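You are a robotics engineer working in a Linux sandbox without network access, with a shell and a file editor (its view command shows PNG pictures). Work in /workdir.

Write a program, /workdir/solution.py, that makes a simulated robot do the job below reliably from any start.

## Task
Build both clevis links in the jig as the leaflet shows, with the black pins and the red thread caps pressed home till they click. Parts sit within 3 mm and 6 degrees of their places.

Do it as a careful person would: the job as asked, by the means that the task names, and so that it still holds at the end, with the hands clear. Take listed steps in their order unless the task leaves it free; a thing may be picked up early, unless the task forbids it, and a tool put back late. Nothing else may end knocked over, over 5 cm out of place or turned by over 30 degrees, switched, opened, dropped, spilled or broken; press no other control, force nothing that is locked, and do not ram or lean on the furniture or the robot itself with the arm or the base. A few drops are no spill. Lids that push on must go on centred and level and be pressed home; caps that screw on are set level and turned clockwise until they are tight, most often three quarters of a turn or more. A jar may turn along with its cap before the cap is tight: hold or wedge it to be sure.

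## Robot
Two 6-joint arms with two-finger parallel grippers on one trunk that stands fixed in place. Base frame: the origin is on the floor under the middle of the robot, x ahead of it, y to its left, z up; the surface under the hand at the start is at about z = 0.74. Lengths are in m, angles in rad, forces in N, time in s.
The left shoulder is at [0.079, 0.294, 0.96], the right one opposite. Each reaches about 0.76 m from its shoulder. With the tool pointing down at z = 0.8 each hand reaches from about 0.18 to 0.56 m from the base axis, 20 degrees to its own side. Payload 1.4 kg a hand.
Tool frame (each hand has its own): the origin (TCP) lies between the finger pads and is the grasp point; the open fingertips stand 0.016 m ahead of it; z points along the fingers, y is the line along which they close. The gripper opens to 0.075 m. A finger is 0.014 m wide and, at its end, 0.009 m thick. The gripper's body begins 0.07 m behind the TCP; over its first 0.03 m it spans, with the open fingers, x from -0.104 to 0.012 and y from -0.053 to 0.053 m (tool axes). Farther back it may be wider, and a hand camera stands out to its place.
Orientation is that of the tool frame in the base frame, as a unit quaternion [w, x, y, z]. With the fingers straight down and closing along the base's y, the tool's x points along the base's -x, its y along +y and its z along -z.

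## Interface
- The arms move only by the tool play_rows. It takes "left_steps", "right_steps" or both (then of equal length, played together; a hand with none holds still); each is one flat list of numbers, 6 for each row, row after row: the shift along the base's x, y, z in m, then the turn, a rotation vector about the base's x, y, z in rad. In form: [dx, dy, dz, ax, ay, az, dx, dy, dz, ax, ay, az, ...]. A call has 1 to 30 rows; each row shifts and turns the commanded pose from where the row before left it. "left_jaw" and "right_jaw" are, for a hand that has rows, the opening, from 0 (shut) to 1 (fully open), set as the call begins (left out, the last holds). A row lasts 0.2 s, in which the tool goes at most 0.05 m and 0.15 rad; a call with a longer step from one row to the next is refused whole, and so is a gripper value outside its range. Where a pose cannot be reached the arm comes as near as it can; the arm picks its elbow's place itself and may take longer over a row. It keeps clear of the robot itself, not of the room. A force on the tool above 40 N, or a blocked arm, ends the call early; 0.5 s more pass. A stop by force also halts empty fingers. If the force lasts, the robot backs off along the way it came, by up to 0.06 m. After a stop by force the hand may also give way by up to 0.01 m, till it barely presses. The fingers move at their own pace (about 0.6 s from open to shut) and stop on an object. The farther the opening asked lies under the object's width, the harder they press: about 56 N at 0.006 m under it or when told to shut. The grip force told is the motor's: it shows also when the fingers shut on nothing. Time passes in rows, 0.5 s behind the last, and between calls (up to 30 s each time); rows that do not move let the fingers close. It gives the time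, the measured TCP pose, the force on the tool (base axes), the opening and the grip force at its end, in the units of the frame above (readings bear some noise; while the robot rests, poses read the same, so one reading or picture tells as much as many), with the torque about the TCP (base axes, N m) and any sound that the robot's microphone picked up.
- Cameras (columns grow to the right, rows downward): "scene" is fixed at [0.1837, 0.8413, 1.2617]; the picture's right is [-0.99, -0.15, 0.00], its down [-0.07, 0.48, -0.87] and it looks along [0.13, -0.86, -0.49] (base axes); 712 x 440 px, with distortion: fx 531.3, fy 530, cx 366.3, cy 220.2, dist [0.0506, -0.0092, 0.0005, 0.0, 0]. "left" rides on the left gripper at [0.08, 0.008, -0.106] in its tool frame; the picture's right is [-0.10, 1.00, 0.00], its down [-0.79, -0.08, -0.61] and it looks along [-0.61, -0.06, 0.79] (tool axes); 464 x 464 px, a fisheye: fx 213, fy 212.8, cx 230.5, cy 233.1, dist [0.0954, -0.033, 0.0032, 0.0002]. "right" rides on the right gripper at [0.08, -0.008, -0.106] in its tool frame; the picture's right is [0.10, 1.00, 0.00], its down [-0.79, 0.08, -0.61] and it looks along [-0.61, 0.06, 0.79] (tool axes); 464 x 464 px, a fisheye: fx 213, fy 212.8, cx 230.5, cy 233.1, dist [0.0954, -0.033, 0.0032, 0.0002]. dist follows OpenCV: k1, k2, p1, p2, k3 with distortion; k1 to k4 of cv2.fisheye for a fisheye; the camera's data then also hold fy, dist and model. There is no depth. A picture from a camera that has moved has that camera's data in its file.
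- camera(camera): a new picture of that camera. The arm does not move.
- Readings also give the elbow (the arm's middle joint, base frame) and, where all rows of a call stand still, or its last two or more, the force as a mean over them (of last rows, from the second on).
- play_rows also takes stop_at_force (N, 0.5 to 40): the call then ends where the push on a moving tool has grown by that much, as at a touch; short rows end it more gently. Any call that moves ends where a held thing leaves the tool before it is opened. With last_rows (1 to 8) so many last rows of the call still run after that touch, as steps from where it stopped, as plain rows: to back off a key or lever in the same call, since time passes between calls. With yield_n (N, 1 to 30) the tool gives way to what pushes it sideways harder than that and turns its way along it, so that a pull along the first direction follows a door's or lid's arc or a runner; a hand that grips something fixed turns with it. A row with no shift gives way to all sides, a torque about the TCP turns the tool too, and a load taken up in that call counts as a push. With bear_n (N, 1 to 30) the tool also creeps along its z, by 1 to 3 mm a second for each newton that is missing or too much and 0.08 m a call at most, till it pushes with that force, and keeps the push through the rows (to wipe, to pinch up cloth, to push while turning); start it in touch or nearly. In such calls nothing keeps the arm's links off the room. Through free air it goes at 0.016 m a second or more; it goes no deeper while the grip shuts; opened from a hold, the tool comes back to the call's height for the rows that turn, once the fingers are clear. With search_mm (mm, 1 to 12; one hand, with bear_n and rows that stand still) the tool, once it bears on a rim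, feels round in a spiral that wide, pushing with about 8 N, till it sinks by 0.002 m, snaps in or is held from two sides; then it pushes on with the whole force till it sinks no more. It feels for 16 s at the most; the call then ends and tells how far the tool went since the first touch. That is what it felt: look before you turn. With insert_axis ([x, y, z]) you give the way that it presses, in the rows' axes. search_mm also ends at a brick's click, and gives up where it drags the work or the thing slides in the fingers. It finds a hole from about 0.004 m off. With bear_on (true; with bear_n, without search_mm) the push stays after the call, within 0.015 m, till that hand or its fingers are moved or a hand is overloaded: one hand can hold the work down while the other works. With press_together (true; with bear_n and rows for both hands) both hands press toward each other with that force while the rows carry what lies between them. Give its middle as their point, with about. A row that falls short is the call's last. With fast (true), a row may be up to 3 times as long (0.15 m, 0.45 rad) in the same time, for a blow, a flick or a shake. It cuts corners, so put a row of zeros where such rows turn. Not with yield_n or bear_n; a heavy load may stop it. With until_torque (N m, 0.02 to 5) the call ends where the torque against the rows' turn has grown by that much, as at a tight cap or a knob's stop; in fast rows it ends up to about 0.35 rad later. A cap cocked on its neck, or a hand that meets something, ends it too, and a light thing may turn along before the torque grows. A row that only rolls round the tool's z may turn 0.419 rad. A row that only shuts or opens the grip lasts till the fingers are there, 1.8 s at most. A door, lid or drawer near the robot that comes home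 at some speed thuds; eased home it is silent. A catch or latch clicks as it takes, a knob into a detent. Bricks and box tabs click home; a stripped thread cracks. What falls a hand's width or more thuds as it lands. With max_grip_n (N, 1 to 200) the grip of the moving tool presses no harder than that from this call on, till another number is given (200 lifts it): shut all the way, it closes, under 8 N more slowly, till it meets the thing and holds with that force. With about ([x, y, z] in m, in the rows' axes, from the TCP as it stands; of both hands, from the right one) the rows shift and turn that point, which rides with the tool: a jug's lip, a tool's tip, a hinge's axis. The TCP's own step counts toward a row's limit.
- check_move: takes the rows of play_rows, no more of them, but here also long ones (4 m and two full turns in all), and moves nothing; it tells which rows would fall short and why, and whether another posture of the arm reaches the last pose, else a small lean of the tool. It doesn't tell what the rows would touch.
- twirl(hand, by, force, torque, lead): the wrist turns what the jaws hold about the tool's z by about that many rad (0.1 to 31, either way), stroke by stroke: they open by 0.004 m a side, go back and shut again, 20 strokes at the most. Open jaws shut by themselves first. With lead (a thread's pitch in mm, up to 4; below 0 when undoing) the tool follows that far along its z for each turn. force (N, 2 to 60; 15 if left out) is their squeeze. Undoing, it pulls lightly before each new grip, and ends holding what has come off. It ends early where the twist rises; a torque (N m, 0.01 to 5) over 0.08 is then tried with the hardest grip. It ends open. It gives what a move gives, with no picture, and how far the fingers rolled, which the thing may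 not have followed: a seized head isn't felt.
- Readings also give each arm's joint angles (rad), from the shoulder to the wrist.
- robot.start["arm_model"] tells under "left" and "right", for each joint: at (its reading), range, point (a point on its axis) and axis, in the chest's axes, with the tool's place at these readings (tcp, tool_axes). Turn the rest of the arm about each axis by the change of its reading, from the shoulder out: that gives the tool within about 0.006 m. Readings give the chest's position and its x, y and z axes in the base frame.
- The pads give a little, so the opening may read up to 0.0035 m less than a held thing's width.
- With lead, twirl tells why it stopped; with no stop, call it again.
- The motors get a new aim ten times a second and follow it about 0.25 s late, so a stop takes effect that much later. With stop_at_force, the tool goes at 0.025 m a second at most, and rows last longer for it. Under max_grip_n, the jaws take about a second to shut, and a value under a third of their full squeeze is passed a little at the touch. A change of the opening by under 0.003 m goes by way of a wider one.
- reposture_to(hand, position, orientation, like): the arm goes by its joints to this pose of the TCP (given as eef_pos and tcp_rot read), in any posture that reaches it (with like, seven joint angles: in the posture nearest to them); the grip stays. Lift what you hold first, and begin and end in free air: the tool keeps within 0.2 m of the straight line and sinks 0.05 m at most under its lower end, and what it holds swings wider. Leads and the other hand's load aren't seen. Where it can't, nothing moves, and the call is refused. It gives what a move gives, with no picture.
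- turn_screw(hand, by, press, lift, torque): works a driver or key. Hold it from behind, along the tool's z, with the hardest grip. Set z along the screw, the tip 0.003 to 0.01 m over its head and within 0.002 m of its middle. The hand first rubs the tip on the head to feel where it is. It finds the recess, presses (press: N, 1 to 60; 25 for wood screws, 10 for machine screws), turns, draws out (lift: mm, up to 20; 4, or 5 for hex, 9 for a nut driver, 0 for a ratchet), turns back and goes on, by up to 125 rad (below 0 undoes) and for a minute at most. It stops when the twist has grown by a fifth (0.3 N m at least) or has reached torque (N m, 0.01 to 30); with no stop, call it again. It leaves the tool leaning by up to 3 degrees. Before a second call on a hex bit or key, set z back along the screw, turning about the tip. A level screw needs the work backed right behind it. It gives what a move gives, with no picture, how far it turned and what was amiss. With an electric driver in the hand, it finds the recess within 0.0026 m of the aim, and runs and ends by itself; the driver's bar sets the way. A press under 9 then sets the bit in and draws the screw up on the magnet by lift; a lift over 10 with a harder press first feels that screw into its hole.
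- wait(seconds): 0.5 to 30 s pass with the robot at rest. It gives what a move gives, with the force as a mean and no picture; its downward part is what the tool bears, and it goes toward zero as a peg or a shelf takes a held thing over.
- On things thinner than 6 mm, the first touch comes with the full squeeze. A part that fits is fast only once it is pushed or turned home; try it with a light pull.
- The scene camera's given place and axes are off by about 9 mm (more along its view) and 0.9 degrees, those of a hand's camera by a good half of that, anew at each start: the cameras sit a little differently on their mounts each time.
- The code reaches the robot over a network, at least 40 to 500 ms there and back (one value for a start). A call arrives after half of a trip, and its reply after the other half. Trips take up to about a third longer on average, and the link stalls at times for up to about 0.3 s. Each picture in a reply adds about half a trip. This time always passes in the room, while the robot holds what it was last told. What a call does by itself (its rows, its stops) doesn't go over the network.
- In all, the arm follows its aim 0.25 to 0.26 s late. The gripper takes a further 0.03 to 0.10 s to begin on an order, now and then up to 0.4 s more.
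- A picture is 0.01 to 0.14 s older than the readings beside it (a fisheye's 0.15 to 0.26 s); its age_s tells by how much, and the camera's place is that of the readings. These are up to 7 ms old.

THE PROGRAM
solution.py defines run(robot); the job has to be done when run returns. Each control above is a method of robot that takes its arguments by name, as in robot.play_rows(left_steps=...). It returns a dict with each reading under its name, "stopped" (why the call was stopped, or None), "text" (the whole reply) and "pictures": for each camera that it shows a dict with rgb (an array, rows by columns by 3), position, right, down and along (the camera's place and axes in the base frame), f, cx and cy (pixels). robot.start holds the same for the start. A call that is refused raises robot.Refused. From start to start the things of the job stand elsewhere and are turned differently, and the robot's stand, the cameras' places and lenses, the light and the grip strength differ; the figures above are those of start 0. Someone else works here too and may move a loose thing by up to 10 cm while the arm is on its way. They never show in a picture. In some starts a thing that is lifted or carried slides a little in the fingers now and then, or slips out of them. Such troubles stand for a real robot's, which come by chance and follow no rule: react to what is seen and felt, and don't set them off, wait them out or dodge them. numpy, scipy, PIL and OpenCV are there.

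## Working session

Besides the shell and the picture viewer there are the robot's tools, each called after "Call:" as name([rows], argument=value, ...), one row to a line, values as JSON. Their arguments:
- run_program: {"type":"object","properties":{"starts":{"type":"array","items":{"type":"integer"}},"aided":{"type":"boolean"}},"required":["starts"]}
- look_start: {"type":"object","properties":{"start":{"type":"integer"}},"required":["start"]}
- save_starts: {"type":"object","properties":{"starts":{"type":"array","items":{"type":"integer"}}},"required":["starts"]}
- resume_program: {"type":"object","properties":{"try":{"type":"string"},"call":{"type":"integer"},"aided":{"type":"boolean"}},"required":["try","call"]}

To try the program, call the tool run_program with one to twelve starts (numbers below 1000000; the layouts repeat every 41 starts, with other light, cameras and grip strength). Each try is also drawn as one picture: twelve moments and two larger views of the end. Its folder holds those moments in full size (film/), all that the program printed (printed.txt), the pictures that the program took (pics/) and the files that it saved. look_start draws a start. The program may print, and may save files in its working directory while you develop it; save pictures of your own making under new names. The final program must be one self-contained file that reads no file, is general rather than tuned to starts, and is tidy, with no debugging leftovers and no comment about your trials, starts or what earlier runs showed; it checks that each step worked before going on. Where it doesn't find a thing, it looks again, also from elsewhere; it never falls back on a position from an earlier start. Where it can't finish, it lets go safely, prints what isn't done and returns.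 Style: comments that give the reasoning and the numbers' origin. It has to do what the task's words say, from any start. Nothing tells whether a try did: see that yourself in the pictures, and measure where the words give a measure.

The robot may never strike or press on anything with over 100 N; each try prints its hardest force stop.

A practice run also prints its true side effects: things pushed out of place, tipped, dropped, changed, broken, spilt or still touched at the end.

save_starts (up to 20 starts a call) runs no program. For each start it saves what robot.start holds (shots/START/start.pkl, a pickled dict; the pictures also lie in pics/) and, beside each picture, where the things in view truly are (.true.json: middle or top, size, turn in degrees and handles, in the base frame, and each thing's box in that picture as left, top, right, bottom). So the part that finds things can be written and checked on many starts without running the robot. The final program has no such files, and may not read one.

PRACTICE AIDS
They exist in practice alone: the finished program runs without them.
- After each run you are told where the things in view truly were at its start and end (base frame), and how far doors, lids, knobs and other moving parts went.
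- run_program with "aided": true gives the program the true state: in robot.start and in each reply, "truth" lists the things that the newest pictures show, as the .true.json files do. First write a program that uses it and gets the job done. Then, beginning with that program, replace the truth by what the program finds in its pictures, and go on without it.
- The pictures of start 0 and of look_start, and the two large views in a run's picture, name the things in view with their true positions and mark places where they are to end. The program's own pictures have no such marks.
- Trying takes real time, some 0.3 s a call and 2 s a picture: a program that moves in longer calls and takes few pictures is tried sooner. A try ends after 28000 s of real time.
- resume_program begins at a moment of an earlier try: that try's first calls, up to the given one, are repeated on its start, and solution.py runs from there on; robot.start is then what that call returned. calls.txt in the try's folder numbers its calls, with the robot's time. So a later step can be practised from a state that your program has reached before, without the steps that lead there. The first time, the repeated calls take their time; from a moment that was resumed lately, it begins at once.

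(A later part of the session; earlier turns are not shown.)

```bash
cd /workdir; cat src/60_plan.py src/65_look.py
```

```text
# ---------------------------------------------------------------- choosing grips

def skin(shape):
    """Points all over a shape, about 2 mm apart or closer."""
    points = []
    for corners in shape.corners:
        for a, b, c in corners[ConvexHull(corners).simplices]:
            a, b, c = sorted((a, b, c), key=lambda p: np.linalg.norm(p - (a + b + c) / 3))
            n = int(np.linalg.norm(c - a) / 0.002) + 2
            for u in np.linspace(0, 1, n):
                points.extend(np.linspace(a + u * (c - a), b + u * (c - b), int(np.linalg.norm(b - a) * (1 - u) / 0.002) + 2))
    points = np.array(points)
    return points[np.unique(np.rint(points / 0.001), axis=0, return_index=True)[1]]


class Grips:
    """Tool poses G in a part's frame, with the part's width between the pads and how little they are liked."""

    def __init__(self, entries):
        self.G, self.width, self.cost = (np.array(column) for column in zip(*entries))


def grip(point, yaw, roll, tilt, pad, width, cost):
    """The part's point lies at pad = (x, z) in the tool frame; sizes in mm, angles in degrees."""
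    R = rot(2, yaw * DEG) @ rot(0, roll * DEG) @ tool_axes(0, tilt * DEG)
    return pose((point - R @ (pad[0], 0, pad[1])) * MM, R), width * MM, cost


def near_tip(tilt, depth):
    """A spot on the pad that lies about `depth` above its lowest corner when it is tilted so."""
    angle = tilt * DEG
    corner = np.array([6 if tilt > 0 else -5, 16]) if abs(tilt) > 30 else np.array([0.5 + tilt / 30 * 5.5, 16])
    lowest = max(x * np.sin(angle) + 16 * np.cos(angle) for x in (6, -5))
    up = -np.array([np.sin(angle), np.cos(angle)])
    return corner + up * (depth - lowest - corner @ up)


def list_grips(kind):
    tilts = (-45, -35, -25, -15, 0, 10, 20, 30, 38, 45, 50)
    if kind in NESTS:
        eye = NESTS[kind][1]
        for tilt, roll in product(tilts, (0, -7, 7, -13, 13)):
            # Leaning sideways, the pads hold a flat bar by its edges only.
            for x in (0, -eye / 2, eye / 2):
                yield grip((x, 0, 0), 0, roll, tilt, near_tip(tilt, 3.4 - abs(roll) / 6), 17.5, 0.3 * (x != 0) + abs(roll) / 8)
            for yaw, end, shift in product((-35, -25, 25, 35), (1, -1), (0, 3)):
                yield grip((end * eye, 0, 0), yaw, roll, tilt, near_tip(tilt, 3.4 - abs(roll) / 5) + (shift, 0), 25.2,
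                           1.5 + abs(roll) / 8 + shift / 10)
    elif kind == "fork":
        for tilt, yaw in product(tilts, (0, 180)):
            yield grip((21, 0, 2), yaw, 0, tilt, near_tip(tilt, 7), 24.5, 0)
            yield grip((3, 0, 2), yaw, 0, tilt, near_tip(tilt, 7), 24.5, 1.5)
            yield grip((22.65, 0, 0), yaw + 90, 0, tilt, near_tip(tilt, 7), 69.8, 1)
            yield grip((21, 0, 0), yaw, 90, tilt, near_tip(tilt, 5), 23.8, 0)
            for roll, x in product(range(-80, 91, 10), (45, 49, 54)):
                yield grip((x, 0, 0), yaw, roll, tilt, near_tip(tilt, 5), 11.5, 0.8 + (x - 45) / 40)
    else:
        for tilt in (0, 10, 20, 30, 38, 44, 50, 55, 60, 68, 78, 90, 105, 120, 135, 150, 165, 180):
            for tilt in {tilt, -tilt if 0 < tilt < 180 else tilt}:
                if kind == "bush":
                    # The nearer the fingertips it is held, the deeper it can be led into the bar.
                    yield grip((0, 0, 4.8), 0, 0, tilt, near_tip(tilt, 4.2) if abs(tilt) <= 20 else (0, 11.8), 20, 0)
                    yield grip((0, 0, -3), 0, 0, tilt, near_tip(np.clip(wrap((tilt + 180) * DEG) / DEG, -45, 45), 3), 14.8, 1)
                elif kind == "pin":
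                    yield grip((0, 0, 16.5 if abs(tilt) <= 60 else 14.5), 0, 0, tilt, (0, 11.5), 17.4, 0)
                    for z in (-3, -13):
                        yield grip((0, 0, z), 0, 0, tilt, (0, 12.5), 9.8, 2)
                else:
                    for z, pad in product((0, 4, 7), (11.8, 13, 14.3, 15.6)):
                        yield grip((0, 0, z), 0, 0, tilt, (0, pad), 16.5, abs(z - 3) / 30 + (pad - 11.8) / 3)
        if kind == "cap":
            for roll, tilt in product((90, -90), (0, 20, 40)):
                yield grip((0, 0, 0), 0, roll, tilt, near_tip(tilt, 4.5), 21.7, 0.5)


def usable_grips(kind):
    """Those grips in which the pads meet the part only where they are meant to."""
    points, kept = skin(SHAPES[kind]), []
    for G, width, cost in list_grips(kind):
        x, y, z = act(inv(G), points).T / MM
        between = (z < 16.5) & (x < 6.8) & (x > -5.8 - (16 - z) * 1.07)
        leaning = abs(G[2, 1]) * 9 if kind in NESTS else 0
        if between.any() and np.abs(y[between]).max() < width / MM / 2 + 0.4 + leaning / 2:
            kept.append((G, width, cost))
    return Grips(kept)


GRIPS = {kind: usable_grips(kind) for kind in SHAPES}
# The turns that leave a part looking the same.
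TURNS = {kind: pose(R=rot(0 if kind == "fork" else 2, np.arange(0, 360, 10 if kind in ("bush", "pin", "cap") else 180) * DEG))
         for kind in SHAPES}
HOVER = pose((0, 0, -0.035))        # from here the camera sees a part whole, ahead of the fingertips


def spare(kind, T):
    """How much wider than a part at T the jaws open; a pin that stands must not even be brushed."""
    return 0.016 if kind == "pin" and is_upright(kind, T) else 0.008


def pose_costs(calibration, room, hand, T, opening):
    """What speaks against each of these tool poses: infinite where it cannot be had."""
    q, slack = calibration.joints(hand, T)
    slack = np.minimum(slack, 2.75 - q[:, 2])       # folded more, the hand meets its own arm
    cost = np.where(slack > 0.03, 3 * np.maximum(0.3 - slack, 0), np.inf)
    ok = np.isfinite(cost)
    T, q, opening = T[ok], q[ok], (opening + np.zeros(len(T)))[ok]
    tips, body = fingers(T, opening), act(T, BODY)
    to_robot = gap_to_robot(hand, T, q, opening) / MM
    tight, near, wide, by_pins = (room.gap(*pair) / MM for pair in (
        (room.tight, tips), (room.near, tips), (room.wide, body), (room.by_pins, tips)))
    to_walls = np.minimum(room.gap(room.walls, body), room.gap(room.walls, tips)) / MM
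    # With the camera behind the slab's edge, the hand would have to work blind.
    eye, pad = np.moveaxis(act(T, (EYE, PAD)), -2, 0)
    sight = eye + (pad - eye) * np.clip((eye[:, 2:] - SLAB_EDGE[1]) / (eye - pad)[:, 2:], 0, 1)
    cost[ok] += 2.5 * np.clip((SLAB_EDGE[0] - sight[:, 0]) / 0.012 + 1, 0, 1)
    cost[ok] += np.where((to_robot > 3) & (tight > 0.3) & (wide > 2), 0, np.inf) + (
        np.clip(1.5 - to_robot / 8, 0, 1.5) + np.clip(-near / 4, 0, 0.8) + 0.5 * np.clip(1 - wide / 12, 0, 1)
        + np.clip(-by_pins / 8, 0, 1.2) + np.clip(-to_walls / 3, 0, 30))
    return cost


def grip_costs(calibration, room, hand, kind, way, grips, picking):
    """For each grip: the least cost of holding a part along these poses, to be picked up or let go at the
    last one, and the turn of the part that gives it."""
    held = TURNS[kind] @ grips.G[:, None]
    T = way[-1] @ held
    lean, roll = np.arccos(np.clip(-T[..., 2, 2], -1, 1)) / DEG, np.arcsin(np.abs(T[..., 2, 1]).clip(0, 1)) / DEG
    base = np.where(lean < 63, 0.02 * np.maximum(lean - 8, 0) + 0.02 * roll, np.inf)
    worst, shut = np.zeros(base.shape), grips.width[:, None] + np.zeros_like(base)
    wide = shut + spare(kind, way[-1])
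    poses = [(T, wide), (T, shut + 0.003), (raised(T, 0.02), shut if picking else wide)]
    for P, opening in poses + ([(T @ HOVER, wide)] if picking else [(W @ held, shut) for W in way[:-1]]):
        ok = np.isfinite(base + worst)
        if ok.any():
            worst[ok] = np.maximum(worst[ok], pose_costs(calibration, room, hand, P[ok], opening[ok]))
    return (base + worst).min(1), (base + worst).argmin(1)


def levelled(kind, T):
    """A round part's frame, spun so that its y is level: the listed grips then include level ones."""
    if kind not in ("bush", "pin", "cap"):
        return T
    y = unit(np.cross(UP, T[:3, 2])) if not is_upright(kind, T) else unit(np.cross(T[:3, 2], (1, 0, 0)))
    return pose(T[:3, 3], np.c_[np.cross(y, T[:3, 2]), y, T[:3, 2]])


# Heights over the plate (mm) of the seated parts' origins, and where a cap's middle lies on its fork.
BAR_HEIGHT, FORK_HEIGHT = SADDLE + 4.5, 11.9
BUSH_HEIGHT, PIN_HEIGHT, CAP_ALONG = SADDLE + 9 - 4.1, 2 * FORK_HEIGHT - 8.2, 48.5
# From the first look down to where it is let go: shifts (mm) of a part from its seat, in its own frame.
APPROACH = {"blue": [(0, 0, 16), (0, 0, 1)], "green": [(0, 0, 16), (0, 0, 1)], "bush": [(-22, 0, 17), (0, 0, 6)],
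            "fork": [(43, 0, 9), (43, 0, 0)], "pin": [(16, 0, 37), (0, 0, 2)], "cap": [(-3, 0, 27), (0, 0, 0)]}


def seat_pose(kind, nest, end):
    """Where a part belongs, in the jig's frame; end is +1 or -1 for the two ends of a nest."""
    x, hole, _ = NESTS[nest]
    outward = rot(2, (end or 1) * np.pi / 2)
    if kind == "cap":
        return pose(np.multiply((x, end * (hole + CAP_ALONG), FORK_HEIGHT), MM), outward @ rot(1, np.pi / 2))
    height = {"bush": BUSH_HEIGHT, "fork": FORK_HEIGHT, "pin": PIN_HEIGHT}.get(kind, BAR_HEIGHT)
    return pose(np.multiply((x, end * hole, height), MM), outward)


class Place:
    """Somewhere to bring a part: its poses on the way in. seat is (kind, nest, end), or None for a put-down."""

    def __init__(self, way, seat=None, cost=0.0):
        self.way, self.seat, self.cost = way, seat, cost


def seat_place(world, seat):
    T = world.calibration.jig() @ seat_pose(*seat)
    return Place([T @ pose(np.multiply(shift, MM)) for shift in APPROACH[seat[0]]], seat)


def stopovers(world, room, kind):
    """Free spots where a part could be put down, in each way it can rest, to be gripped afresh."""
    on_table = cv2.resize(np.uint8(world.table > 0.15), None, fx=5, fy=5, interpolation=cv2.INTER_NEAREST)
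    corner = np.rint((np.array([axis[0] for axis in TABLE_AXES]) - MAP_CORNER) / MM)
    on_table = cv2.warpAffine(on_table, np.array([[1, 0, corner[1]], [0, 1, corner[0]]]), MAP_SIZE[::-1])
    free = on_table & (room.tight < TABLE + MM) & (room.walls == 0)
    elbow_room = cv2.distanceTransform(np.uint8(free), cv2.DIST_L2, 3) * MM
    spots, places = grid(np.arange(0.24, 0.6, 0.01), np.arange(-0.36, 0.37, 0.01), TABLE).reshape(-1, 3), []
    for rest, dislike in PUT_DOWN[kind]:
        for yaw in [0] if is_upright(kind, rest) else np.arange(0, 180 if kind in NESTS else 360, 30) * DEG:
            core = Part(kind, pose(R=rot(2, yaw)) @ rest).core()
            space = elbow_room[tuple(np.moveaxis(cells(spots[:, None] + core), -1, 0))].min(1)
            for wish in ((0.42, 0), (0.38, 0.22), (0.38, -0.22), (0.5, 0.05)):
                merit = np.minimum(space, 0.045) * 5 - np.linalg.norm(spots[:, :2] - wish, axis=1) - 9 * (space < 0.028)
                T = pose(spots[merit.argmax()], rot(2, yaw)) @ rest
                if merit.max() > -1 and not any(np.abs(T - place.way[-1]).max() < 0.03 for place in places):
                    places.append(Place([raised(T, 0.015), T], cost=dislike))
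    if kind == "cap" and world.rack is not None:
        for T in world.rack @ np.array(CRADLES):
            if room.tight[tuple(cells(T[:3, 3]))] < T[2, 3]:
                places.append(Place([raised(T, 0.015), levelled(kind, T)], cost=2.5))
    return places


# How a part may be put down, and the cost of that: round things may roll off, a standing pin may topple.
PUT_DOWN = {"blue": [(resting(4.5), 2)], "green": [(resting(4.5), 2)], "fork": [(resting(11.9), 2)],
            "bush": [(resting(5.5), 2), (resting(9.6, 85), 5)], "pin": [(resting(21.5), 4), (resting(7.6, 82), 4)],
            "cap": [(resting(11), 4), (resting(11, 180), 4), (resting(8.2, 90), 5)]}


CHANCE = np.random.default_rng(0)


class Planner:
    """Finds the hand and grip that bring a part to its seat, if need be by way of one or two put-downs."""

    def __init__(self, world, kind):
        self.world, self.kind, self.grips, self.room = world, kind, GRIPS[kind], world.room()

    def costs(self, way, picking, room=None):
        """Costs and turns, each by hand and grip."""
        both = [grip_costs(self.world.calibration, room or self.room, hand, self.kind, way, self.grips, picking)
                for hand in HANDS]
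        return np.array([cost for cost, _ in both]), np.array([turn for _, turn in both])

    def onward(self, places, goal_costs, room):
        """For each stopover, the cost of getting from there to the goal."""
        take = np.array([self.costs(place.way[-1:], True, room)[0] for place in places]) + self.grips.cost
        put = np.array([self.costs(place.way, False, room)[0] for place in places])
        direct = (take + goal_costs).min((1, 2)) + [place.cost for place in places]
        twice = (take + (put + direct[:, None, None]).min(0)).min((1, 2)) + [place.cost for place in places]
        return np.minimum(direct, twice), put

    def choose(self, parts, seats, active, aside=False):
        """The next move, or None if there is none. With aside, it only takes a part to a free spot."""
        if not parts:
            return None
        for part in parts:
            part.T = levelled(self.kind, part.T)
        goals = [seat_place(self.world, seat) for seat in seats]
        rooms = [self.world.room(part) for part in parts]
        takes = [self.costs([part.T], True, room) for part, room in zip(parts, rooms)]
        extra = self.grips.cost + np.array([[0.3 * (hand != active)] for hand in HANDS])
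        # After failures chance has a say, so that the same grip is not tried over and over.
        takes = [(cost + extra + min(part.failures, 3) * CHANCE.random(cost.shape), turn)
                 for part, (cost, turn) in zip(parts, takes)]
        # From a hand that leans far, a bush and a pin are better gripped afresh: the one has only its thin flange
        # to be held by, and the other is seen from so low that its place over the hole hardly shows.
        tilt = np.arctan2(-self.grips.G[:, 2, 0], -self.grips.G[:, 2, 2]) / DEG
        steep = {"bush": np.abs(tilt), "pin": np.maximum(tilt, -tilt - 25)}.get(self.kind, 0)
        puts = [self.costs(goal.way, False)[0] + np.clip((steep - 25) / 2, 0, 7) for goal in goals]
        table = np.array([[(take + put).min() for put in puts] for take, _ in takes])
        worth = np.minimum(table, 9) + [[min(take.min(), 30) / 10 + 2 * part.failures] for part, (take, _) in zip(parts, takes)]
        for i, k in sorted(zip(*linear_sum_assignment(worth)), key=lambda pair: worth[pair]):
            (take, turn), total, place = takes[i], takes[i][0] + (np.inf if aside else puts[k]), goals[k]
            if total.min() > 4.5 and np.isfinite(take.min()):
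                places = stopovers(self.world, self.room if aside else rooms[i], self.kind)
                for stop, rest, put in zip(places, *self.onward(places, puts[k], rooms[i])):
                    rest = min(rest, 20) if aside else rest
                    if (take + put + rest).min() < total.min():
                        total, place = take + put + rest, stop
            h, j = np.unravel_index(total.argmin(), total.shape)
            if np.isfinite(total[h, j]):
                G = TURNS[self.kind][turn[h, j]] @ self.grips.G[j]
                last = grip_costs(self.world.calibration, rooms[i], HANDS[h], self.kind, place.way,
                                  Grips([(G, self.grips.width[j], 0)]), False)[1][0]
                return Move(parts[i], HANDS[h], G, self.grips.width[j], place, last, goals[k], total[h, j])


class Move:
    """G is the tool's pose in the part's frame; place is where it goes now, goal its seat."""

    def __init__(self, part, hand, G, width, place, turn, goal, cost):
        self.part, self.hand, self.G, self.width = part, hand, G, width
        self.place, self.turn, self.goal, self.cost = place, turn, goal, cost


# ---------------------------------------------------------------- looking for things with either hand

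SEARCH_POINTS = np.array([(x, y, TABLE) for y in (-0.38, -0.22, -0.07, 0.07, 0.22, 0.38) for x in (0.15, 0.3, 0.46, 0.62)])
# Axes of the tool for looking, and where in them the camera has a free view past the fingers.
LOOKING = np.array([tool_axes(yaw * DEG, tilt * DEG) for yaw in range(-105, 106, 15) for tilt in range(-20, 51, 10)])
SIGHTS = np.array([far * unit((-np.tan(ahead * DEG), aside, 1))
                   for far in (0.175, 0.2, 0.23) for ahead in (-7, 6, 18, 28) for aside in (-0.5, 0, 0.5)])


class Station:
    """Both arms, and what they have seen and heard."""

    def __init__(self, robot):
        self.calibration, self.sounds, self.world = Calibration(), [], None
        self.handled = set()                # the kinds of which one has been in a hand
        self.arms = {hand: Arm(robot, hand, self.calibration, self.sounds) for hand in HANDS}
        # The hand that starts farther from the middle is the first to make room.
        self.active = max(HANDS, key=lambda hand: abs(self.arms[hand].read[1, 3]))

    def room(self):
        if self.world:
            return self.world.room()
        # Until the table has been seen, the hands keep high over it and away from its far end and sides.
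        walls = np.zeros(MAP_SIZE, np.float32)
        walls[470:] = walls[:, :200] = walls[:, -200:] = 2
        return Room([(Shape().piece(box((100, 700), (-600, 600), (740, 800))), np.eye(4))], walls)

    def park(self):
        self.arms[self.active].travel(own_side(self.active, *PARKING), self.room())

    def use(self, hand):
        """The hands cannot come within 0.2 m of each other, so one waits aside while the other works."""
        if self.active != hand:
            self.park()
        self.active = hand
        return self.arms[hand]

    def best_of(self, T, dislike, opening, room, hands=HANDS):
        """The hand and the index of the best of these ways (rows of tool poses); None if none can be had."""
        if not len(T):
            return None
        costs = {hand: dislike + 0.8 * (hand != self.active) + pose_costs(
            self.calibration, room, hand, T.reshape(-1, 4, 4), opening).reshape(len(T), -1).max(1) for hand in hands}
        hand = min(hands, key=lambda hand: costs[hand].min())
        return (hand, costs[hand].argmin()) if np.isfinite(costs[hand].min()) else None

    def survey(self, shift):
        views = []
        for hand in sorted(HANDS, key=lambda hand: hand == self.active):
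            arm, own = self.use(hand), []
            for *place, opening in SURVEY:
                arm.travel(pose(shift) @ own_side(hand, *place), self.room(), opening)
                own.append(arm.look())
            if arm.table_colour is None:
                arm.table_colour = table_colour(own)
                for view in own:
                    view.balance(arm.table_colour)
            views += own
        return views

    def look_round(self):
        """Find the jig, calibrate the arms on it and note the loose parts."""
        views = []
        for shift in ((0, 0, 0), (0.02, 0, 0.04)):
            views += self.survey(shift)
            self.calibration.forget()
            if calibrate(self.calibration, views):
                self.world = World(self.calibration, views)
                self.world.notice(views)
                say("found", [part.kind for part in self.world.loose])  #dbg
                return
        raise Trouble("the jig was not found")

    def lookouts(self, point, axes, opening, room):
        """Tool poses with these axes from which the camera sees a point: the poses, their lines of sight,
        and how little they are liked."""
        R, own = np.repeat(axes, len(SIGHTS), 0), np.tile(SIGHTS, (len(axes), 1))
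        sights = (R @ own[..., None])[..., 0]
        T = pose(point - sights - R @ EYE, R)
        tips = fingers(T, opening)[:, :16]
        clear = ((room.gap(room.wide, tips) > 0.015) & (tips[..., 2].min(1) > TABLE + 0.05)
                 & ~SLAB.hides(point, point - sights, 0.014))
        behind = room.gap(room.near, point - sights[:, None] * np.linspace(0.1, 0.5, 12)[:, None]) < 0
        flat = np.maximum(np.arccos(-unit(sights)[:, 2]) / DEG - 35, 0)
        dislike = 3 * behind + 0.04 * flat + 10 * np.linalg.norm(own, axis=1) + 4 * np.abs(own[:, 1])
        return T[clear], unit(sights[clear]), dislike[clear]

    def view_of(self, point, yaw):
        """A picture of a spot from 0.2 m off, about along yaw; None if no hand gets there."""
        room = self.room()
        T, sights, dislike = self.lookouts(point, LOOKING, 0.02, room)
        # The spot is wanted in the open middle of the picture, 25 degrees from straight down.
        wish = rot(2, yaw) @ (0.42, 0, -0.91)
        dislike += 3 * np.linalg.norm(sights - wish, axis=1) + 2 * np.linalg.norm(T[:, :3, :3] @ (-0.35, 0, 0.94) - sights, axis=1)
        best = self.best_of(T, dislike, 0.02, room)
        if best:
            arm = self.use(best[0])
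            arm.travel(T[best[1]], room, 0.02)
            return arm.look()

    def search(self, kind, spots):
        """Look at these (point, yaw) in turn, until one more part of this kind is known."""
        count = len(self.world.parts(kind))
        for point, yaw in spots:
            view = self.view_of(np.r_[point[:2], TABLE], yaw)
            if view:
                self.world.notice([view], around(point, 0.15), kind if kind in self.handled else None)
                say("search", kind, np.array(point), view.hand, [part.kind for part in self.world.loose])  #dbg
            if len(self.world.parts(kind)) > count:
                return True
            count = len(self.world.parts(kind))
        return False

    def find_again(self, part, point):
        """Forget where a part was thought to lie, and look for it round a point."""
        world = self.world
        world.loose = [other for other in world.loose if other is not part]
        known = world.parts(part.kind)
        under_slab = [(np.array([0.15, point[1], TABLE]), 0)] * int(point[0] < 0.28)
        if not self.search(part.kind, [(point, 0)] + under_slab + [(point, 1), (point, -1)]):
            world.hints[part.kind].append((9, point))
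        for other in world.parts(part.kind):
            if other not in known:
                other.failures = part.failures + 1

    def search_table(self, kind, yaw):
        """Look for a missing part: first at the likely spots, then all over the table."""
        hints = [point for _, point in sorted(self.world.hints[kind], key=lambda hint: -hint[0])[:4]]
        self.world.hints[kind] = []
        if kind == "cap" and self.world.rack is not None:
            hints.append(self.world.rack[:3, 3])
        # The grid is gone through from the side of the best hint, so that the hands change over only once.
        side = 1 if hints and hints[0][1] > 0 else -1
        return self.search(kind, [(point, yaw) for point in hints + list(SEARCH_POINTS[::-side])])
```

```bash
cd /workdir; cat src/70_skills.py
```

```text
# ---------------------------------------------------------------- picking a part up and putting it down

class Load:
    """A part in a hand; H is its pose in the tool frame."""

    def __init__(self, part, H, tool):
        self.shape, self.H, self.prior, self.match = part.shape, H, H, 0.0
        # The pads centre it and square it. How high it lay is known least well.
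        level = tool[:3, :3].T @ np.c_[unit(np.cross(tool[:3, 1], UP)), tool[:3, 1], UP]
        self.cov = (spread((0.8, 0.3, 0.8), 0, H[:3, :3].T @ level)
                    + self.scatter(0, (1, 1.2, 1.5 if part.kind in NESTS else 1)))

    def scatter(self, shift, turn):
        """A covariance from deviations along the tool's axes."""
        G = inv(self.H)
        return spread(shift, turn, G[:3, :3], act(G, PAD))

    def refit(self, view, screens=()):
        """Measure how the part lies in the fingers; False if it should show but does not. Its distance from
        the camera hardly shows, so the fit starts from how it was gripped, unless it has clearly slid since."""
        if SLAB.hides(view.T[:3, 3], act(view.tool, [PAD]), 8 * MM)[0]:
            return True
        found = fit(view, self.shape, view.tool @ self.prior, self.cov, screens, 500)
        say("held", fmt(step_between(self.H, inv(view.tool) @ found.T)), "m%.2f s%.2f l%d" % (found.match, found.support, found.length))  #dbg
        if found.match < max(self.match - 0.15, 0.6):
            slid = fit(view, self.shape, view.tool @ self.H, self.scatter((3, 0.5, 3), (3, 7, 3)), screens, 3000)
            say("SLID?", fmt(step_between(self.H, inv(view.tool) @ slid.T)), "m%.2f>%.2f s%.2f>%.2f" % (found.match, slid.match, found.support, slid.support))  #dbg
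            if slid.match + slid.support > found.match + found.support + 0.25:
                found, self.prior = slid, inv(view.tool) @ slid.T
        if found.match > 0.45:
            self.H, self.match = inv(view.tool) @ found.T, found.match
        keep(view, self.shape, view.tool @ self.H, "held", screens)  #dbg
        return found.match > 0.45 or not found.length

    def shift(self, by):
        """Take the part to lie farther by this vector (tool axes) than the pictures had it."""
        self.H, self.prior = pose(by) @ self.H, pose(by) @ self.prior

    def points(self):
        return act(self.H, np.vstack(self.shape.corners)[::3])


class Carrier:
    """One arm moving one part."""

    def __init__(self, station, move):
        self.station, self.world, self.move = station, station.world, move
        self.part, self.kind = move.part, move.part.kind
        self.arm = station.use(move.hand)
        self.load = self.picked_at = self.turn = None

    def opening(self, T):
        return self.move.width + spare(self.kind, T)

    def first_look(self, hover, opening):
        """A picture of the part along another line than from the pose hover, if it can be with the wrist as there."""
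        station, middle, room = self.station, self.part.middle(), self.world.room(self.part)
        T, sights, dislike = station.lookouts(middle, np.vstack([hover[None, :3, :3], LOOKING]), opening, room)
        parallax = np.arccos(np.clip(sights @ unit(middle - act(hover, EYE)), -1, 1)) / DEG
        turn = np.linalg.norm(T[:, :3, :3] - hover[:3, :3], axis=(1, 2))
        best = station.best_of(T, dislike + np.maximum(40 - parallax, 0) / 10 + turn, opening, room, [self.arm.hand])
        say("lookout", best and ypr(T[best[1]]), best and "parallax %.0f steep %.0f" % (parallax[best[1]], np.arccos(-sights[best[1], 2]) / DEG))  #dbg
        self.arm.travel(T[best[1]] if best else self.arm.aloft(raised(hover, 0.05), 0), self.world.room(), opening)
        return self.arm.look()

    def approach(self):
        """Go up to the part; returns its pose as the hand sees it, or None if the plan no longer holds."""
        arm, world, move, part = self.arm, self.world, self.move, self.part
        opening, planned = self.opening(part.T), part.T
        first = self.first_look(part.T @ move.G @ HOVER, opening)
        world.notice([first], around(part.middle(), 0.06))
        keep(first, part.shape, part.T, "hover")  #dbg
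        say("first", fmt(step_between(planned, part.T)), part.seen_in is first)  #dbg
        if part not in world.loose or part.seen_in is not first or part.T[:3, 2] @ planned[:3, 2] < 0:
            return None
        T, room = part.T @ move.G, world.room(part)
        if not np.isfinite(pose_costs(world.calibration, room, arm.hand, raised(T, 3 * MM)[None], opening)[0]):
            return None
        arm.travel(raised(T @ HOVER, 0.02), world.room())
        arm.line(T @ HOVER, step=0.01)
        # Away from the jig the hand's height over the table is known to only some 1.6 mm, so the part's distance is
        # also taken from where the two lines of sight cross. The move between the pictures is good to 1.2 mm.
        seen, cov = part.T, on_table(self.kind, part.T, 3, 2, lift=1.6)
        around_it = [(shape, at, 0) for shape, at in world.things(part)[1:]]
        for view in (first, arm.look()):
            found = fit(view, part.shape, seen, cov, around_it, 800)
            keep(view, part.shape, found.T, "hover")  #dbg
            say("hover", fmt(step_between(part.T, found.T)), "m%.2f s%.2f l%d" % (found.match, found.support, found.length))  #dbg
            if found.match > 0.5:
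                seen, cov = found.T, found.cov + spread(1.2, 0.3)
            elif view is not first and found.length > 40 and not SLAB.hides(view.T[:3, 3], part.middle()[None], 0.02)[0]:
                return None         # it has been moved meanwhile
        return seen

    def pick(self, seen):
        arm, move, part = self.arm, self.move, self.part
        T, room = seen @ move.G, self.world.room(part)
        clearance = room.gap(room.tight, fingers(part.T @ move.G, self.opening(seen)))
        arm.line(T @ pose((0, 0, -0.028)), raised(T @ pose((0, 0, -0.015)), 5 * MM), step=0.011)
        # The pads give about a millimetre. A cap that reads wider has been caught together with the rack's ribs.
        widest = move.width + (0 if self.kind == "cap" else 2 * MM)
        for higher in (0, 2.5 * MM):
            if higher:
                arm.grip(self.opening(seen))
            if not arm.settle(raised(T, higher), (1.5, 1.5, 1), clearance):
                raise Trouble(f"the fingers do not get down to the {self.kind}")
            # Shutting, the pads move the part only along their own y and square it to themselves.
            missed = untwist(inv(arm.pose()) @ T) * (1, 0, 1, 0, 1, 0)
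            arm.grip(0)
            say("width", arm.width / MM, move.width / MM, fmt(missed))  #dbg
            if arm.width < widest:
                break
        if not move.width - 4 * MM < arm.width < widest:
            raise Trouble(f"the fingers did not get the {self.kind}")
        self.load, self.picked_at = Load(part, twist(missed) @ inv(move.G), T), arm.pose()
        self.world.loose.remove(part)
        self.station.handled.add(self.kind)
        free = pose(part.way_out) @ arm.pose()
        arm.line(free, raised(free, 0.022), step=0.005 if part.way_out.any() else 0.012)
        if not self.load.refit(arm.look()):
            raise Trouble(f"the {self.kind} does not lie in the fingers as it should")

    def holding(self):
        return self.load is not None and self.arm.width > 5 * MM

    def tool_for(self, T, shift=(0, 0, 0)):
        """The tool's pose that puts the part at T, shifted by so many mm in that frame."""
        return T @ pose(np.multiply(shift, MM)) @ self.turn @ inv(self.load.H)

    def cost_of(self, place, room):
        """The cost of bringing the part there as it is held now, and the best turn of it."""
        grips = Grips([(inv(self.load.H), self.move.width, 0)])
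        cost, turn = grip_costs(self.world.calibration, room, self.arm.hand, self.kind, place.way, grips, False)
        return cost[0], turn[0] if np.isfinite(cost[0]) else self.move.turn

    def carry(self, place):
        """Take the part to the start of its way in."""
        room = self.world.room()
        self.turn = TURNS[self.kind][self.cost_of(place, room)[1]]
        self.arm.travel(self.tool_for(place.way[0]), room, load=self.load.points())

    def let_go(self):
        self.part.T, self.load = self.arm.pose() @ self.load.H, None
        self.arm.grip(self.opening(self.part.T))
        self.arm.line(raised(self.arm.pose(), 0.02), step=0.01)

    def set_down(self, tool, T):
        """Lower the part until it rests at T, and leave it there; tool is the tool's pose for that."""
        self.arm.line(raised(tool, 4 * MM), step=0.008, learn=0.5)
        self.arm.line(raised(tool, -3.5 * MM), step=0.003, learn=0)
        self.arm.relax()
        self.let_go()
        self.part.T, self.part.way_out = T, np.zeros(3)
        self.world.loose.append(self.part)

    def put_down(self, place):
        self.carry(place)
        self.load.refit(self.arm.look())
        self.set_down(self.tool_for(place.way[-1]), place.way[-1] @ self.turn)

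    def put_back(self):
        """Lay the part where it came from, or on a free spot if it came out of its seat."""
        room = self.world.room()
        if self.part.way_out.any():
            self.put_down(min(stopovers(self.world, room, self.kind), key=lambda place: self.cost_of(place, room)[0]))
        else:
            self.arm.travel(raised(self.picked_at, 0.02), room, load=self.load.points())
            self.set_down(self.picked_at, self.part.T)

    def withdraw(self):
        """Open the empty fingers and draw them up."""
        arm, self.load = self.arm, None
        arm.grip(max(arm.width + 0.004, self.opening(self.part.T)))
        arm.line(raised(arm.pose(), 0.025), step=0.012)
```

```bash
cd /workdir; cat src/75_fit.py
```

```text
# ---------------------------------------------------------------- fitting a part to its seat
# A fork goes in along its -x, all other parts along their -z. Sizes are in mm.

# How far a part is from its seat when its leading end meets the peg, the rails, the hole or the stud.
MOUTH = {"blue": 9.3, "green": 9.3, "bush": 9.4, "fork": 46.0, "pin": 29.7, "cap": 20.0}
# Where its other end lies, on which the shut fingers can push, and the forces (N) to try in turn.
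# About 5 N make a pin or a cap click; more than 12 N sideways would bend the wrist too far.
PUSHING = {"blue": (4.5, (6,)), "green": (4.5, (6,)), "bush": (5.5, (6,)), "fork": (57.5, (2,)),
           "pin": (21.2, (6, 12, 20)), "cap": (10.9, (5, 8, 11))}
CLICKING = ("pin", "cap")
# Where a round part can be stood on something firm and flat beside its mouth, from its seat, and how high
# over the plate that is: the bar where the saddle carries it, the fork's back, and the plate itself.
FOOTHOLDS = {"bush": ((-22, 0, 9.4), SADDLE + 9), "pin": ((16, 0, 29.7), 2 * FORK_HEIGHT), "cap": ((3.7, 0, 27), 0)}
# Aims for getting in, along the line of sight and across it; the arm's own aim scatters by some 0.7 mm.
AIMS = ((0, 0), (0, 0), (-1, 0), (1, 0), (0, 0), (0, 0.9), (0, -0.9), (-2, 0), (2, 0), (0, 0))
ENTERED = {"pin": 10, "cap": 5}     # so far past the mouth it is surely in; a pin has to have reached the bush
FINGER_END = 6.0        # the thickness of a finger where it pushes sideways


class Blocked(Trouble):
    """A part that is held as it should be finds no way into its seat."""


def bases_of(seat):
    """The seats of the parts that this one goes into or onto, the one that it meets first coming last."""
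    kind, nest, end = seat
    bar, fork = (nest, nest, 0), ("fork", nest, end)
    return {"bush": [bar], "pin": [bar, fork], "cap": [fork]}.get(kind, [])


class Fitter(Carrier):
    """One arm bringing one part to its seat; target is that seat's pose as the last picture had it."""

    def __init__(self, station, move):
        super().__init__(station, move)
        self.seat, self.out = move.goal.seat, np.eye(3)[0 if self.kind == "fork" else 2]
        self.jig = self.target = None
        self.left_at = MOUTH[self.kind]         # how far from its seat it may be once it is let go
        self.felt = 0.0                         # how far from it the last push ended

    # ---- looking

    def sight(self, view, learn=False):
        """Measure the part and its seat in the same picture, so that the arm's errors cancel."""
        world = self.world
        if self.load and not self.holding():
            raise Trouble(f"the {self.kind} has slipped out")

        def screens(jig, without=None):
            own = view.tool @ self.load.H if self.load else self.part.T
            return ([(part.shape, jig @ part.T, 1.5 * MM) for seat, part in world.seated.items() if seat != without]
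                    + [(self.part.shape, own, 1.5 * MM)] * (without != self.seat))

        found = sight_jig(world.calibration, view, screens(world.calibration.jig()), learn)
        say("jig m%.2f l%d" % (found.match, found.length), fmt(step_between(world.calibration.jig(), found.T)), np.sqrt(np.diag(found.cov)[:3]) / MM)  #dbg
        self.jig = world.calibration.jig() if view.jig is None else view.jig
        keep(view, JIG, self.jig, "jig", screens(self.jig))  #dbg
        if self.load:
            self.load.refit(view, screens(self.jig, self.seat))
        self.target = self.jig @ seat_pose(*self.seat)
        for base in bases_of(self.seat):
            # On its pegs a bar can turn by 3 degrees. A fork slides between its rails until it is pinned.
            part, slides = world.seated[base], self.kind == "pin" and self.load is not None
            play = spread((0.3, 0.3, 0.2), (0.2, 0.2, 1.6)) if base[0] in NESTS else spread(
                (2 if slides else 0.4, 0.9, 0.2), (0.2, 0.2, 2))
            found = fit(view, part.shape, self.jig @ seat_pose(*base), play, screens(self.jig, base), 1000)
            say("base m%.2f l%d" % (found.match, found.length), fmt(untwist(inv(self.jig @ seat_pose(*base)) @ found.T)), base[0])  #dbg
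            keep(view, part.shape, found.T, "base", screens(self.jig, base))  #dbg
            if found.match > 0.5 and found.length > 80:
                part.T = inv(self.jig) @ found.T
            self.target = self.seat_on(base)

    def seat_on(self, base):
        """The seat's pose as it lies on that seated part."""
        return self.jig @ self.world.seated[base].T @ inv(seat_pose(*base)) @ seat_pose(*self.seat)

    def offset(self):
        """Where the held part is, in mm from its seat."""
        return (inv(self.target) @ self.arm.pose() @ self.load.H)[:3, 3] / MM

    def out_by(self, T):
        return (inv(self.target) @ T)[:3, 3] @ self.out / MM

    def inspect(self, view):
        """How far out of its seat the part that was let go lies; None if it does not lie on its way in."""
        self.sight(view)
        free = spread((3, 1, 0.4), (1, 0.5, 1.5)) if self.kind == "fork" else spread((0.5, 0.5, 2.5), 1.5)
        others = [(part.shape, raised(self.jig @ part.T, -2 * MM), 0) for part in self.world.seated.values()]
        fits = [fit(view, self.part.shape, self.target @ pose(self.out * far * MM), free, others, 600)
                for far in np.arange(0, self.left_at + 3, 8)]
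        # Seen from straight above, a part's height hardly shows; then what the fingers felt decides.
        found = max(fits, key=lambda found: found.match + found.support - 0.025 * abs(self.out_by(found.T) - self.felt))
        say("SEATED m%.2f s%.2f l%d" % (found.match, found.support, found.length), fmt(untwist(inv(self.target) @ found.T)), np.array([f.match + f.support for f in fits]))  #dbg
        keep(view, self.part.shape, found.T, "seated", others)  #dbg
        if found.match > 0.55:
            self.part.T = found.T
            return self.out_by(found.T)

    def clicked(self):
        """The catch snaps as it takes, and pops if it is pulled out again."""
        return self.kind in CLICKING and self.station.sounds[-1:] in (["snap"], ["click"])

    # ---- with the part in the fingers

    def line_up(self, shift, tolerance):
        """Bring the part to its seat, shifted so, till a picture shows it there within the tolerances."""
        for _ in range(4):
            self.arm.line(self.tool_for(self.target, shift), step=0.006, learn=0.5, shake=True)
            self.sight(self.arm.look())
            say("line_up", self.offset() - shift, fmt(step_between(self.tool_for(self.target, shift), self.arm.pose()))[3:])  #dbg
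            if np.linalg.norm((self.offset() - shift) / tolerance) < 1:
                break

    def advance(self, shift):
        """Move slowly where the part may touch: the soft arm pushes with under 1 N for each mm held back."""
        self.arm.line(self.tool_for(self.target, shift), step=0.0025, learn=0)
        say("advance", np.array(shift), self.offset(), self.station.sounds)  #dbg
        return self.offset()

    def press(self, tool, point, forces):
        """Press toward the seat with growing force, until a click."""
        for force in forces:
            if not self.clicked():
                self.arm.press(tool, -self.target[:3, :3] @ self.out * force, point)
                say("press", force, fmt(step_between(tool, self.arm.pose())), self.station.sounds)  #dbg
        self.arm.relax()

    def go_in(self, aim):
        """From just before the mouth, feel whether the part goes in at aim; returns how far it got."""
        mouth = MOUTH[self.kind]
        at = self.advance(aim - (6 if self.kind == "pin" else 8) * UP)
        if self.kind == "pin" and at[2] < mouth - 2.5:
            # Once it is in the fork's upper ear, the pin draws the fork into line with the bush.
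            self.target = self.seat_on(bases_of(self.seat)[0])
            self.advance(aim - 6 * UP)
        if self.kind in CLICKING and at[2] < mouth - 2.5:
            at = self.advance(aim - 16 * UP)
        return at

    def line_of_sight(self):
        """From the camera to the held part, in the tool's axes."""
        return unit(self.load.H[:3, 3] - self.world.calibration.mount(self.arm.hand)[:3, 3])

    def grip_higher(self, by):
        """Grip the part afresh where it stands."""
        arm = self.arm
        arm.relax()
        stands = arm.pose() @ self.load.H
        arm.grip(self.opening(stands))
        arm.settle(raised(arm.pose(), by), (1.5, 1.5, 1))
        arm.grip(0)
        self.load = Load(self.part, inv(arm.pose()) @ stands, arm.pose())
        self.load.shift((0, -self.load.H[1, 3], 0))
        say("REGRIP", self.load.H[:3, 3] / MM, arm.width / MM)  #dbg

    def gauge(self, regrip=True):
        """A picture tells the held part's place well but for its distance from the camera. Stood on
        something, it has a known height, and that gives the distance, unless a fingertip touches first."""
        shift, level = FOOTHOLDS[self.kind]
        rest = self.tool_for(self.target, shift)
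        self.arm.line(raised(rest, 4 * MM), step=0.006, learn=0)
        self.arm.line(raised(rest, -4.5 * MM), step=0.003, learn=0)
        self.sight(self.arm.look())
        tool, ray = inv(self.jig) @ self.arm.pose(), self.line_of_sight()
        gap = act(tool @ self.load.H, np.vstack(self.part.shape.corners))[:, 2].min() - level * MM
        tips, dip = fingers(tool, self.arm.width)[:, 2].min() - level * MM, -tool[2, :3] @ ray
        if tips > MM:
            # The gap is measured to 0.45 mm, the distance was known to 2 mm: (0.45 / 2) ** 2 = 0.05.
            self.load.shift(ray * gap * dip / (dip ** 2 + 0.05))
        say("GAUGE gap %.1f tips %.1f dip %.2f" % (gap / MM, tips / MM, dip), fmt(step_between(rest, self.arm.pose()))[:3])  #dbg
        if self.kind == "bush" and regrip and tips < 4.3 * MM:
            # The fingertips would meet the bar before it is clear that the bush has gone in.
            self.grip_higher(6 * MM - tips)
            self.gauge(regrip=False)
            return
        self.arm.line(raised(self.arm.pose(), 4.5 * MM), step=0.004, learn=0)

    def enter(self):
        """Get the part's leading end onto the pegs or the stud, or into the hole; the chamfers catch it
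        from about a millimetre off."""
        mouth = MOUTH[self.kind]
        for count, (along, across) in enumerate(AIMS):
            if count in (0, 4) and self.kind in FOOTHOLDS:
                self.gauge()
            ray = unit(self.target[:3, :3].T @ self.arm.pose()[:3, :3] @ self.line_of_sight() * (1, 1, 0))
            aim = along * ray + across * np.cross(ray, UP) + mouth * UP
            self.line_up(aim + 3.5 * UP, (0.8, 0.8, 2.5))
            at = self.go_in(aim)
            if at[2] < mouth - ENTERED.get(self.kind, 3):
                return
            say("BLOCKED", at, ray)  #dbg
            self.advance(at * (1, 1, 0) + (mouth + 4) * UP)
        raise Blocked(f"the {self.kind} does not go in")

    def drop_in(self):
        """A bar or a bush: the fingertips meet the work first, and it falls the last bit."""
        self.enter()
        self.press(self.tool_for(self.target), self.load.H[:3, 3], (2,))

    def snap_in(self):
        self.enter()
        for _ in range(3):
            if self.offset()[2] > 5 and not self.clicked():
                self.advance((0, 0, max(2, self.offset()[2] - 12)))
        self.press(self.tool_for(self.target), self.load.H[:3, 3], (5, 8, 11))

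    def lay_in(self):
        """A fork is set on the plate with just its round nose between the rails, which then guide it. Held, it
        would jam on the bar as the wrist bends, so it is let go before that and pushed the rest of the way."""
        self.line_up((43, 0, 3.5), (2, 1.3, 2))
        self.advance((43, 0, 0))
        if self.move.width < 0.05:      # else a finger is in front of its nose
            self.advance((28, 0, 0))
        self.left_at = self.offset()[0]
        self.advance((self.left_at, 0, -2))
        self.arm.relax()

    def fit_in(self):
        self.carry(self.move.place)
        self.sight(self.arm.look(), learn=True)
        self.station.sounds.clear()
        {"fork": self.lay_in, "pin": self.snap_in, "cap": self.snap_in}.get(self.kind, self.drop_in)()
        self.let_go()

    def back_out(self):
        """Draw the held part out the way it went in."""
        far = MOUTH[self.kind] + 4 - self.offset() @ self.out
        self.arm.line(pose(self.target[:3, :3] @ self.out * max(far, 0) * MM) @ self.arm.pose(), step=0.005, learn=0)

    # ---- with the part let go

    def pushing_grips(self):
        """Poses of the tool in the seat's frame, its shut fingers on the seated part's end, with their point
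        of touch and lean. Parts that lie level are pushed with the outside of a finger, the others with the tips."""
        end, outward = self.out * PUSHING[self.kind][0] * MM, self.target[:3, :3] @ self.out
        level = abs(outward[2]) < 0.5
        yaws = heading(outward) + np.array([90, -90]) * DEG if level else np.arange(-120, 121, 15) * DEG
        for yaw, tilt in product(yaws, (-30, -25, -18, -10, 0, 10, 20)):
            R = tool_axes(yaw, tilt * DEG)
            x, z = near_tip(tilt, 7 * level)
            touch = np.array([x, -np.sign(R[:, 1] @ outward) * FINGER_END * level, z]) * MM
            yield inv(self.target) @ pose(act(self.target, end) - R @ touch, R), touch, abs(tilt)

    def push(self):
        """Push the part home with shut fingers."""
        G, touch, lean = (np.array(column) for column in zip(*self.pushing_grips()))
        opening = {"bush": 0.011, "fork": 0, "cap": 0}.get(self.kind, 0.005)
        back, near = (pose(self.out * far * MM) for far in (self.left_at + 6, 6))
        ways = np.stack([self.target @ back @ G, self.target @ near @ G], 1)
        # Where loose parts leave no room at all, they have to be brushed aside.
        best = (self.station.best_of(ways, lean / 20, opening, self.world.room())
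                or self.station.best_of(ways, lean / 20, opening, Room(self.world.fixed(), self.world.walls)))
        if not best:
            raise Trouble(f"no hand gets behind the {self.kind}")
        self.arm, G, touch = self.station.use(best[0]), G[best[1]], touch[best[1]]
        say("PUSH", best[0], ypr(self.target @ G), self.left_at)  #dbg
        room = Room(self.world.things() + [(self.part.shape, self.part.T)], self.world.walls)
        self.arm.travel(raised(self.target @ back @ G, 0.018 * (opening == 0)), room, opening)
        self.sight(self.arm.look())
        self.arm.line(self.target @ back @ G, step=0.006, learn=0.5, shake=True)
        self.arm.settle(self.target @ back @ G, (2, 2, 1.5))
        self.arm.line(self.target @ G, step=0.004, learn=0)
        self.press(self.target @ G, touch, PUSHING[self.kind][1])
        self.felt = self.out_by(self.arm.pose() @ inv(G))
        say("felt", self.felt)  #dbg
        clear = self.target @ pose(self.out * 0.008) @ inv(self.target) @ self.arm.pose()
        self.arm.line(clear, raised(clear, 0.02), step=0.008, learn=0)

    def is_home(self):
        """Pins and caps are home when they have clicked; the others when a picture shows them there."""
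        if self.kind in CLICKING:
            return self.clicked()
        far = self.inspect(self.arm.look())
        return far is not None and far < 1.8

    def finish(self):
        """See the part home. If that fails, it counts as loose again."""
        world, part = self.world, self.part
        home = self.kind != "fork" and self.is_home()
        for _ in range(2):
            if not home:
                self.push()
                home = self.is_home()
        far = None
        for yaw in (0, 1, -1):
            view = not home and far is None and self.station.view_of(self.target[:3, 3], yaw)
            if view:
                self.arm, far = self.station.arms[view.hand], self.inspect(view)
                home = far is not None and far < 2.2 and self.kind not in CLICKING
        if home:
            say("HOME", self.seat)  #dbg
            part.T = seat_pose(*self.seat)
            world.seated[self.seat] = part
        elif far is None:
            self.station.find_again(part, self.target[:3, 3])
        else:
            say("STUCK", self.seat, far)  #dbg
            part.way_out = self.target[:3, :3] @ self.out * max(MOUTH[self.kind] + 2 - far, 1) * MM
            part.failures += 1
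            world.loose.append(part)
```

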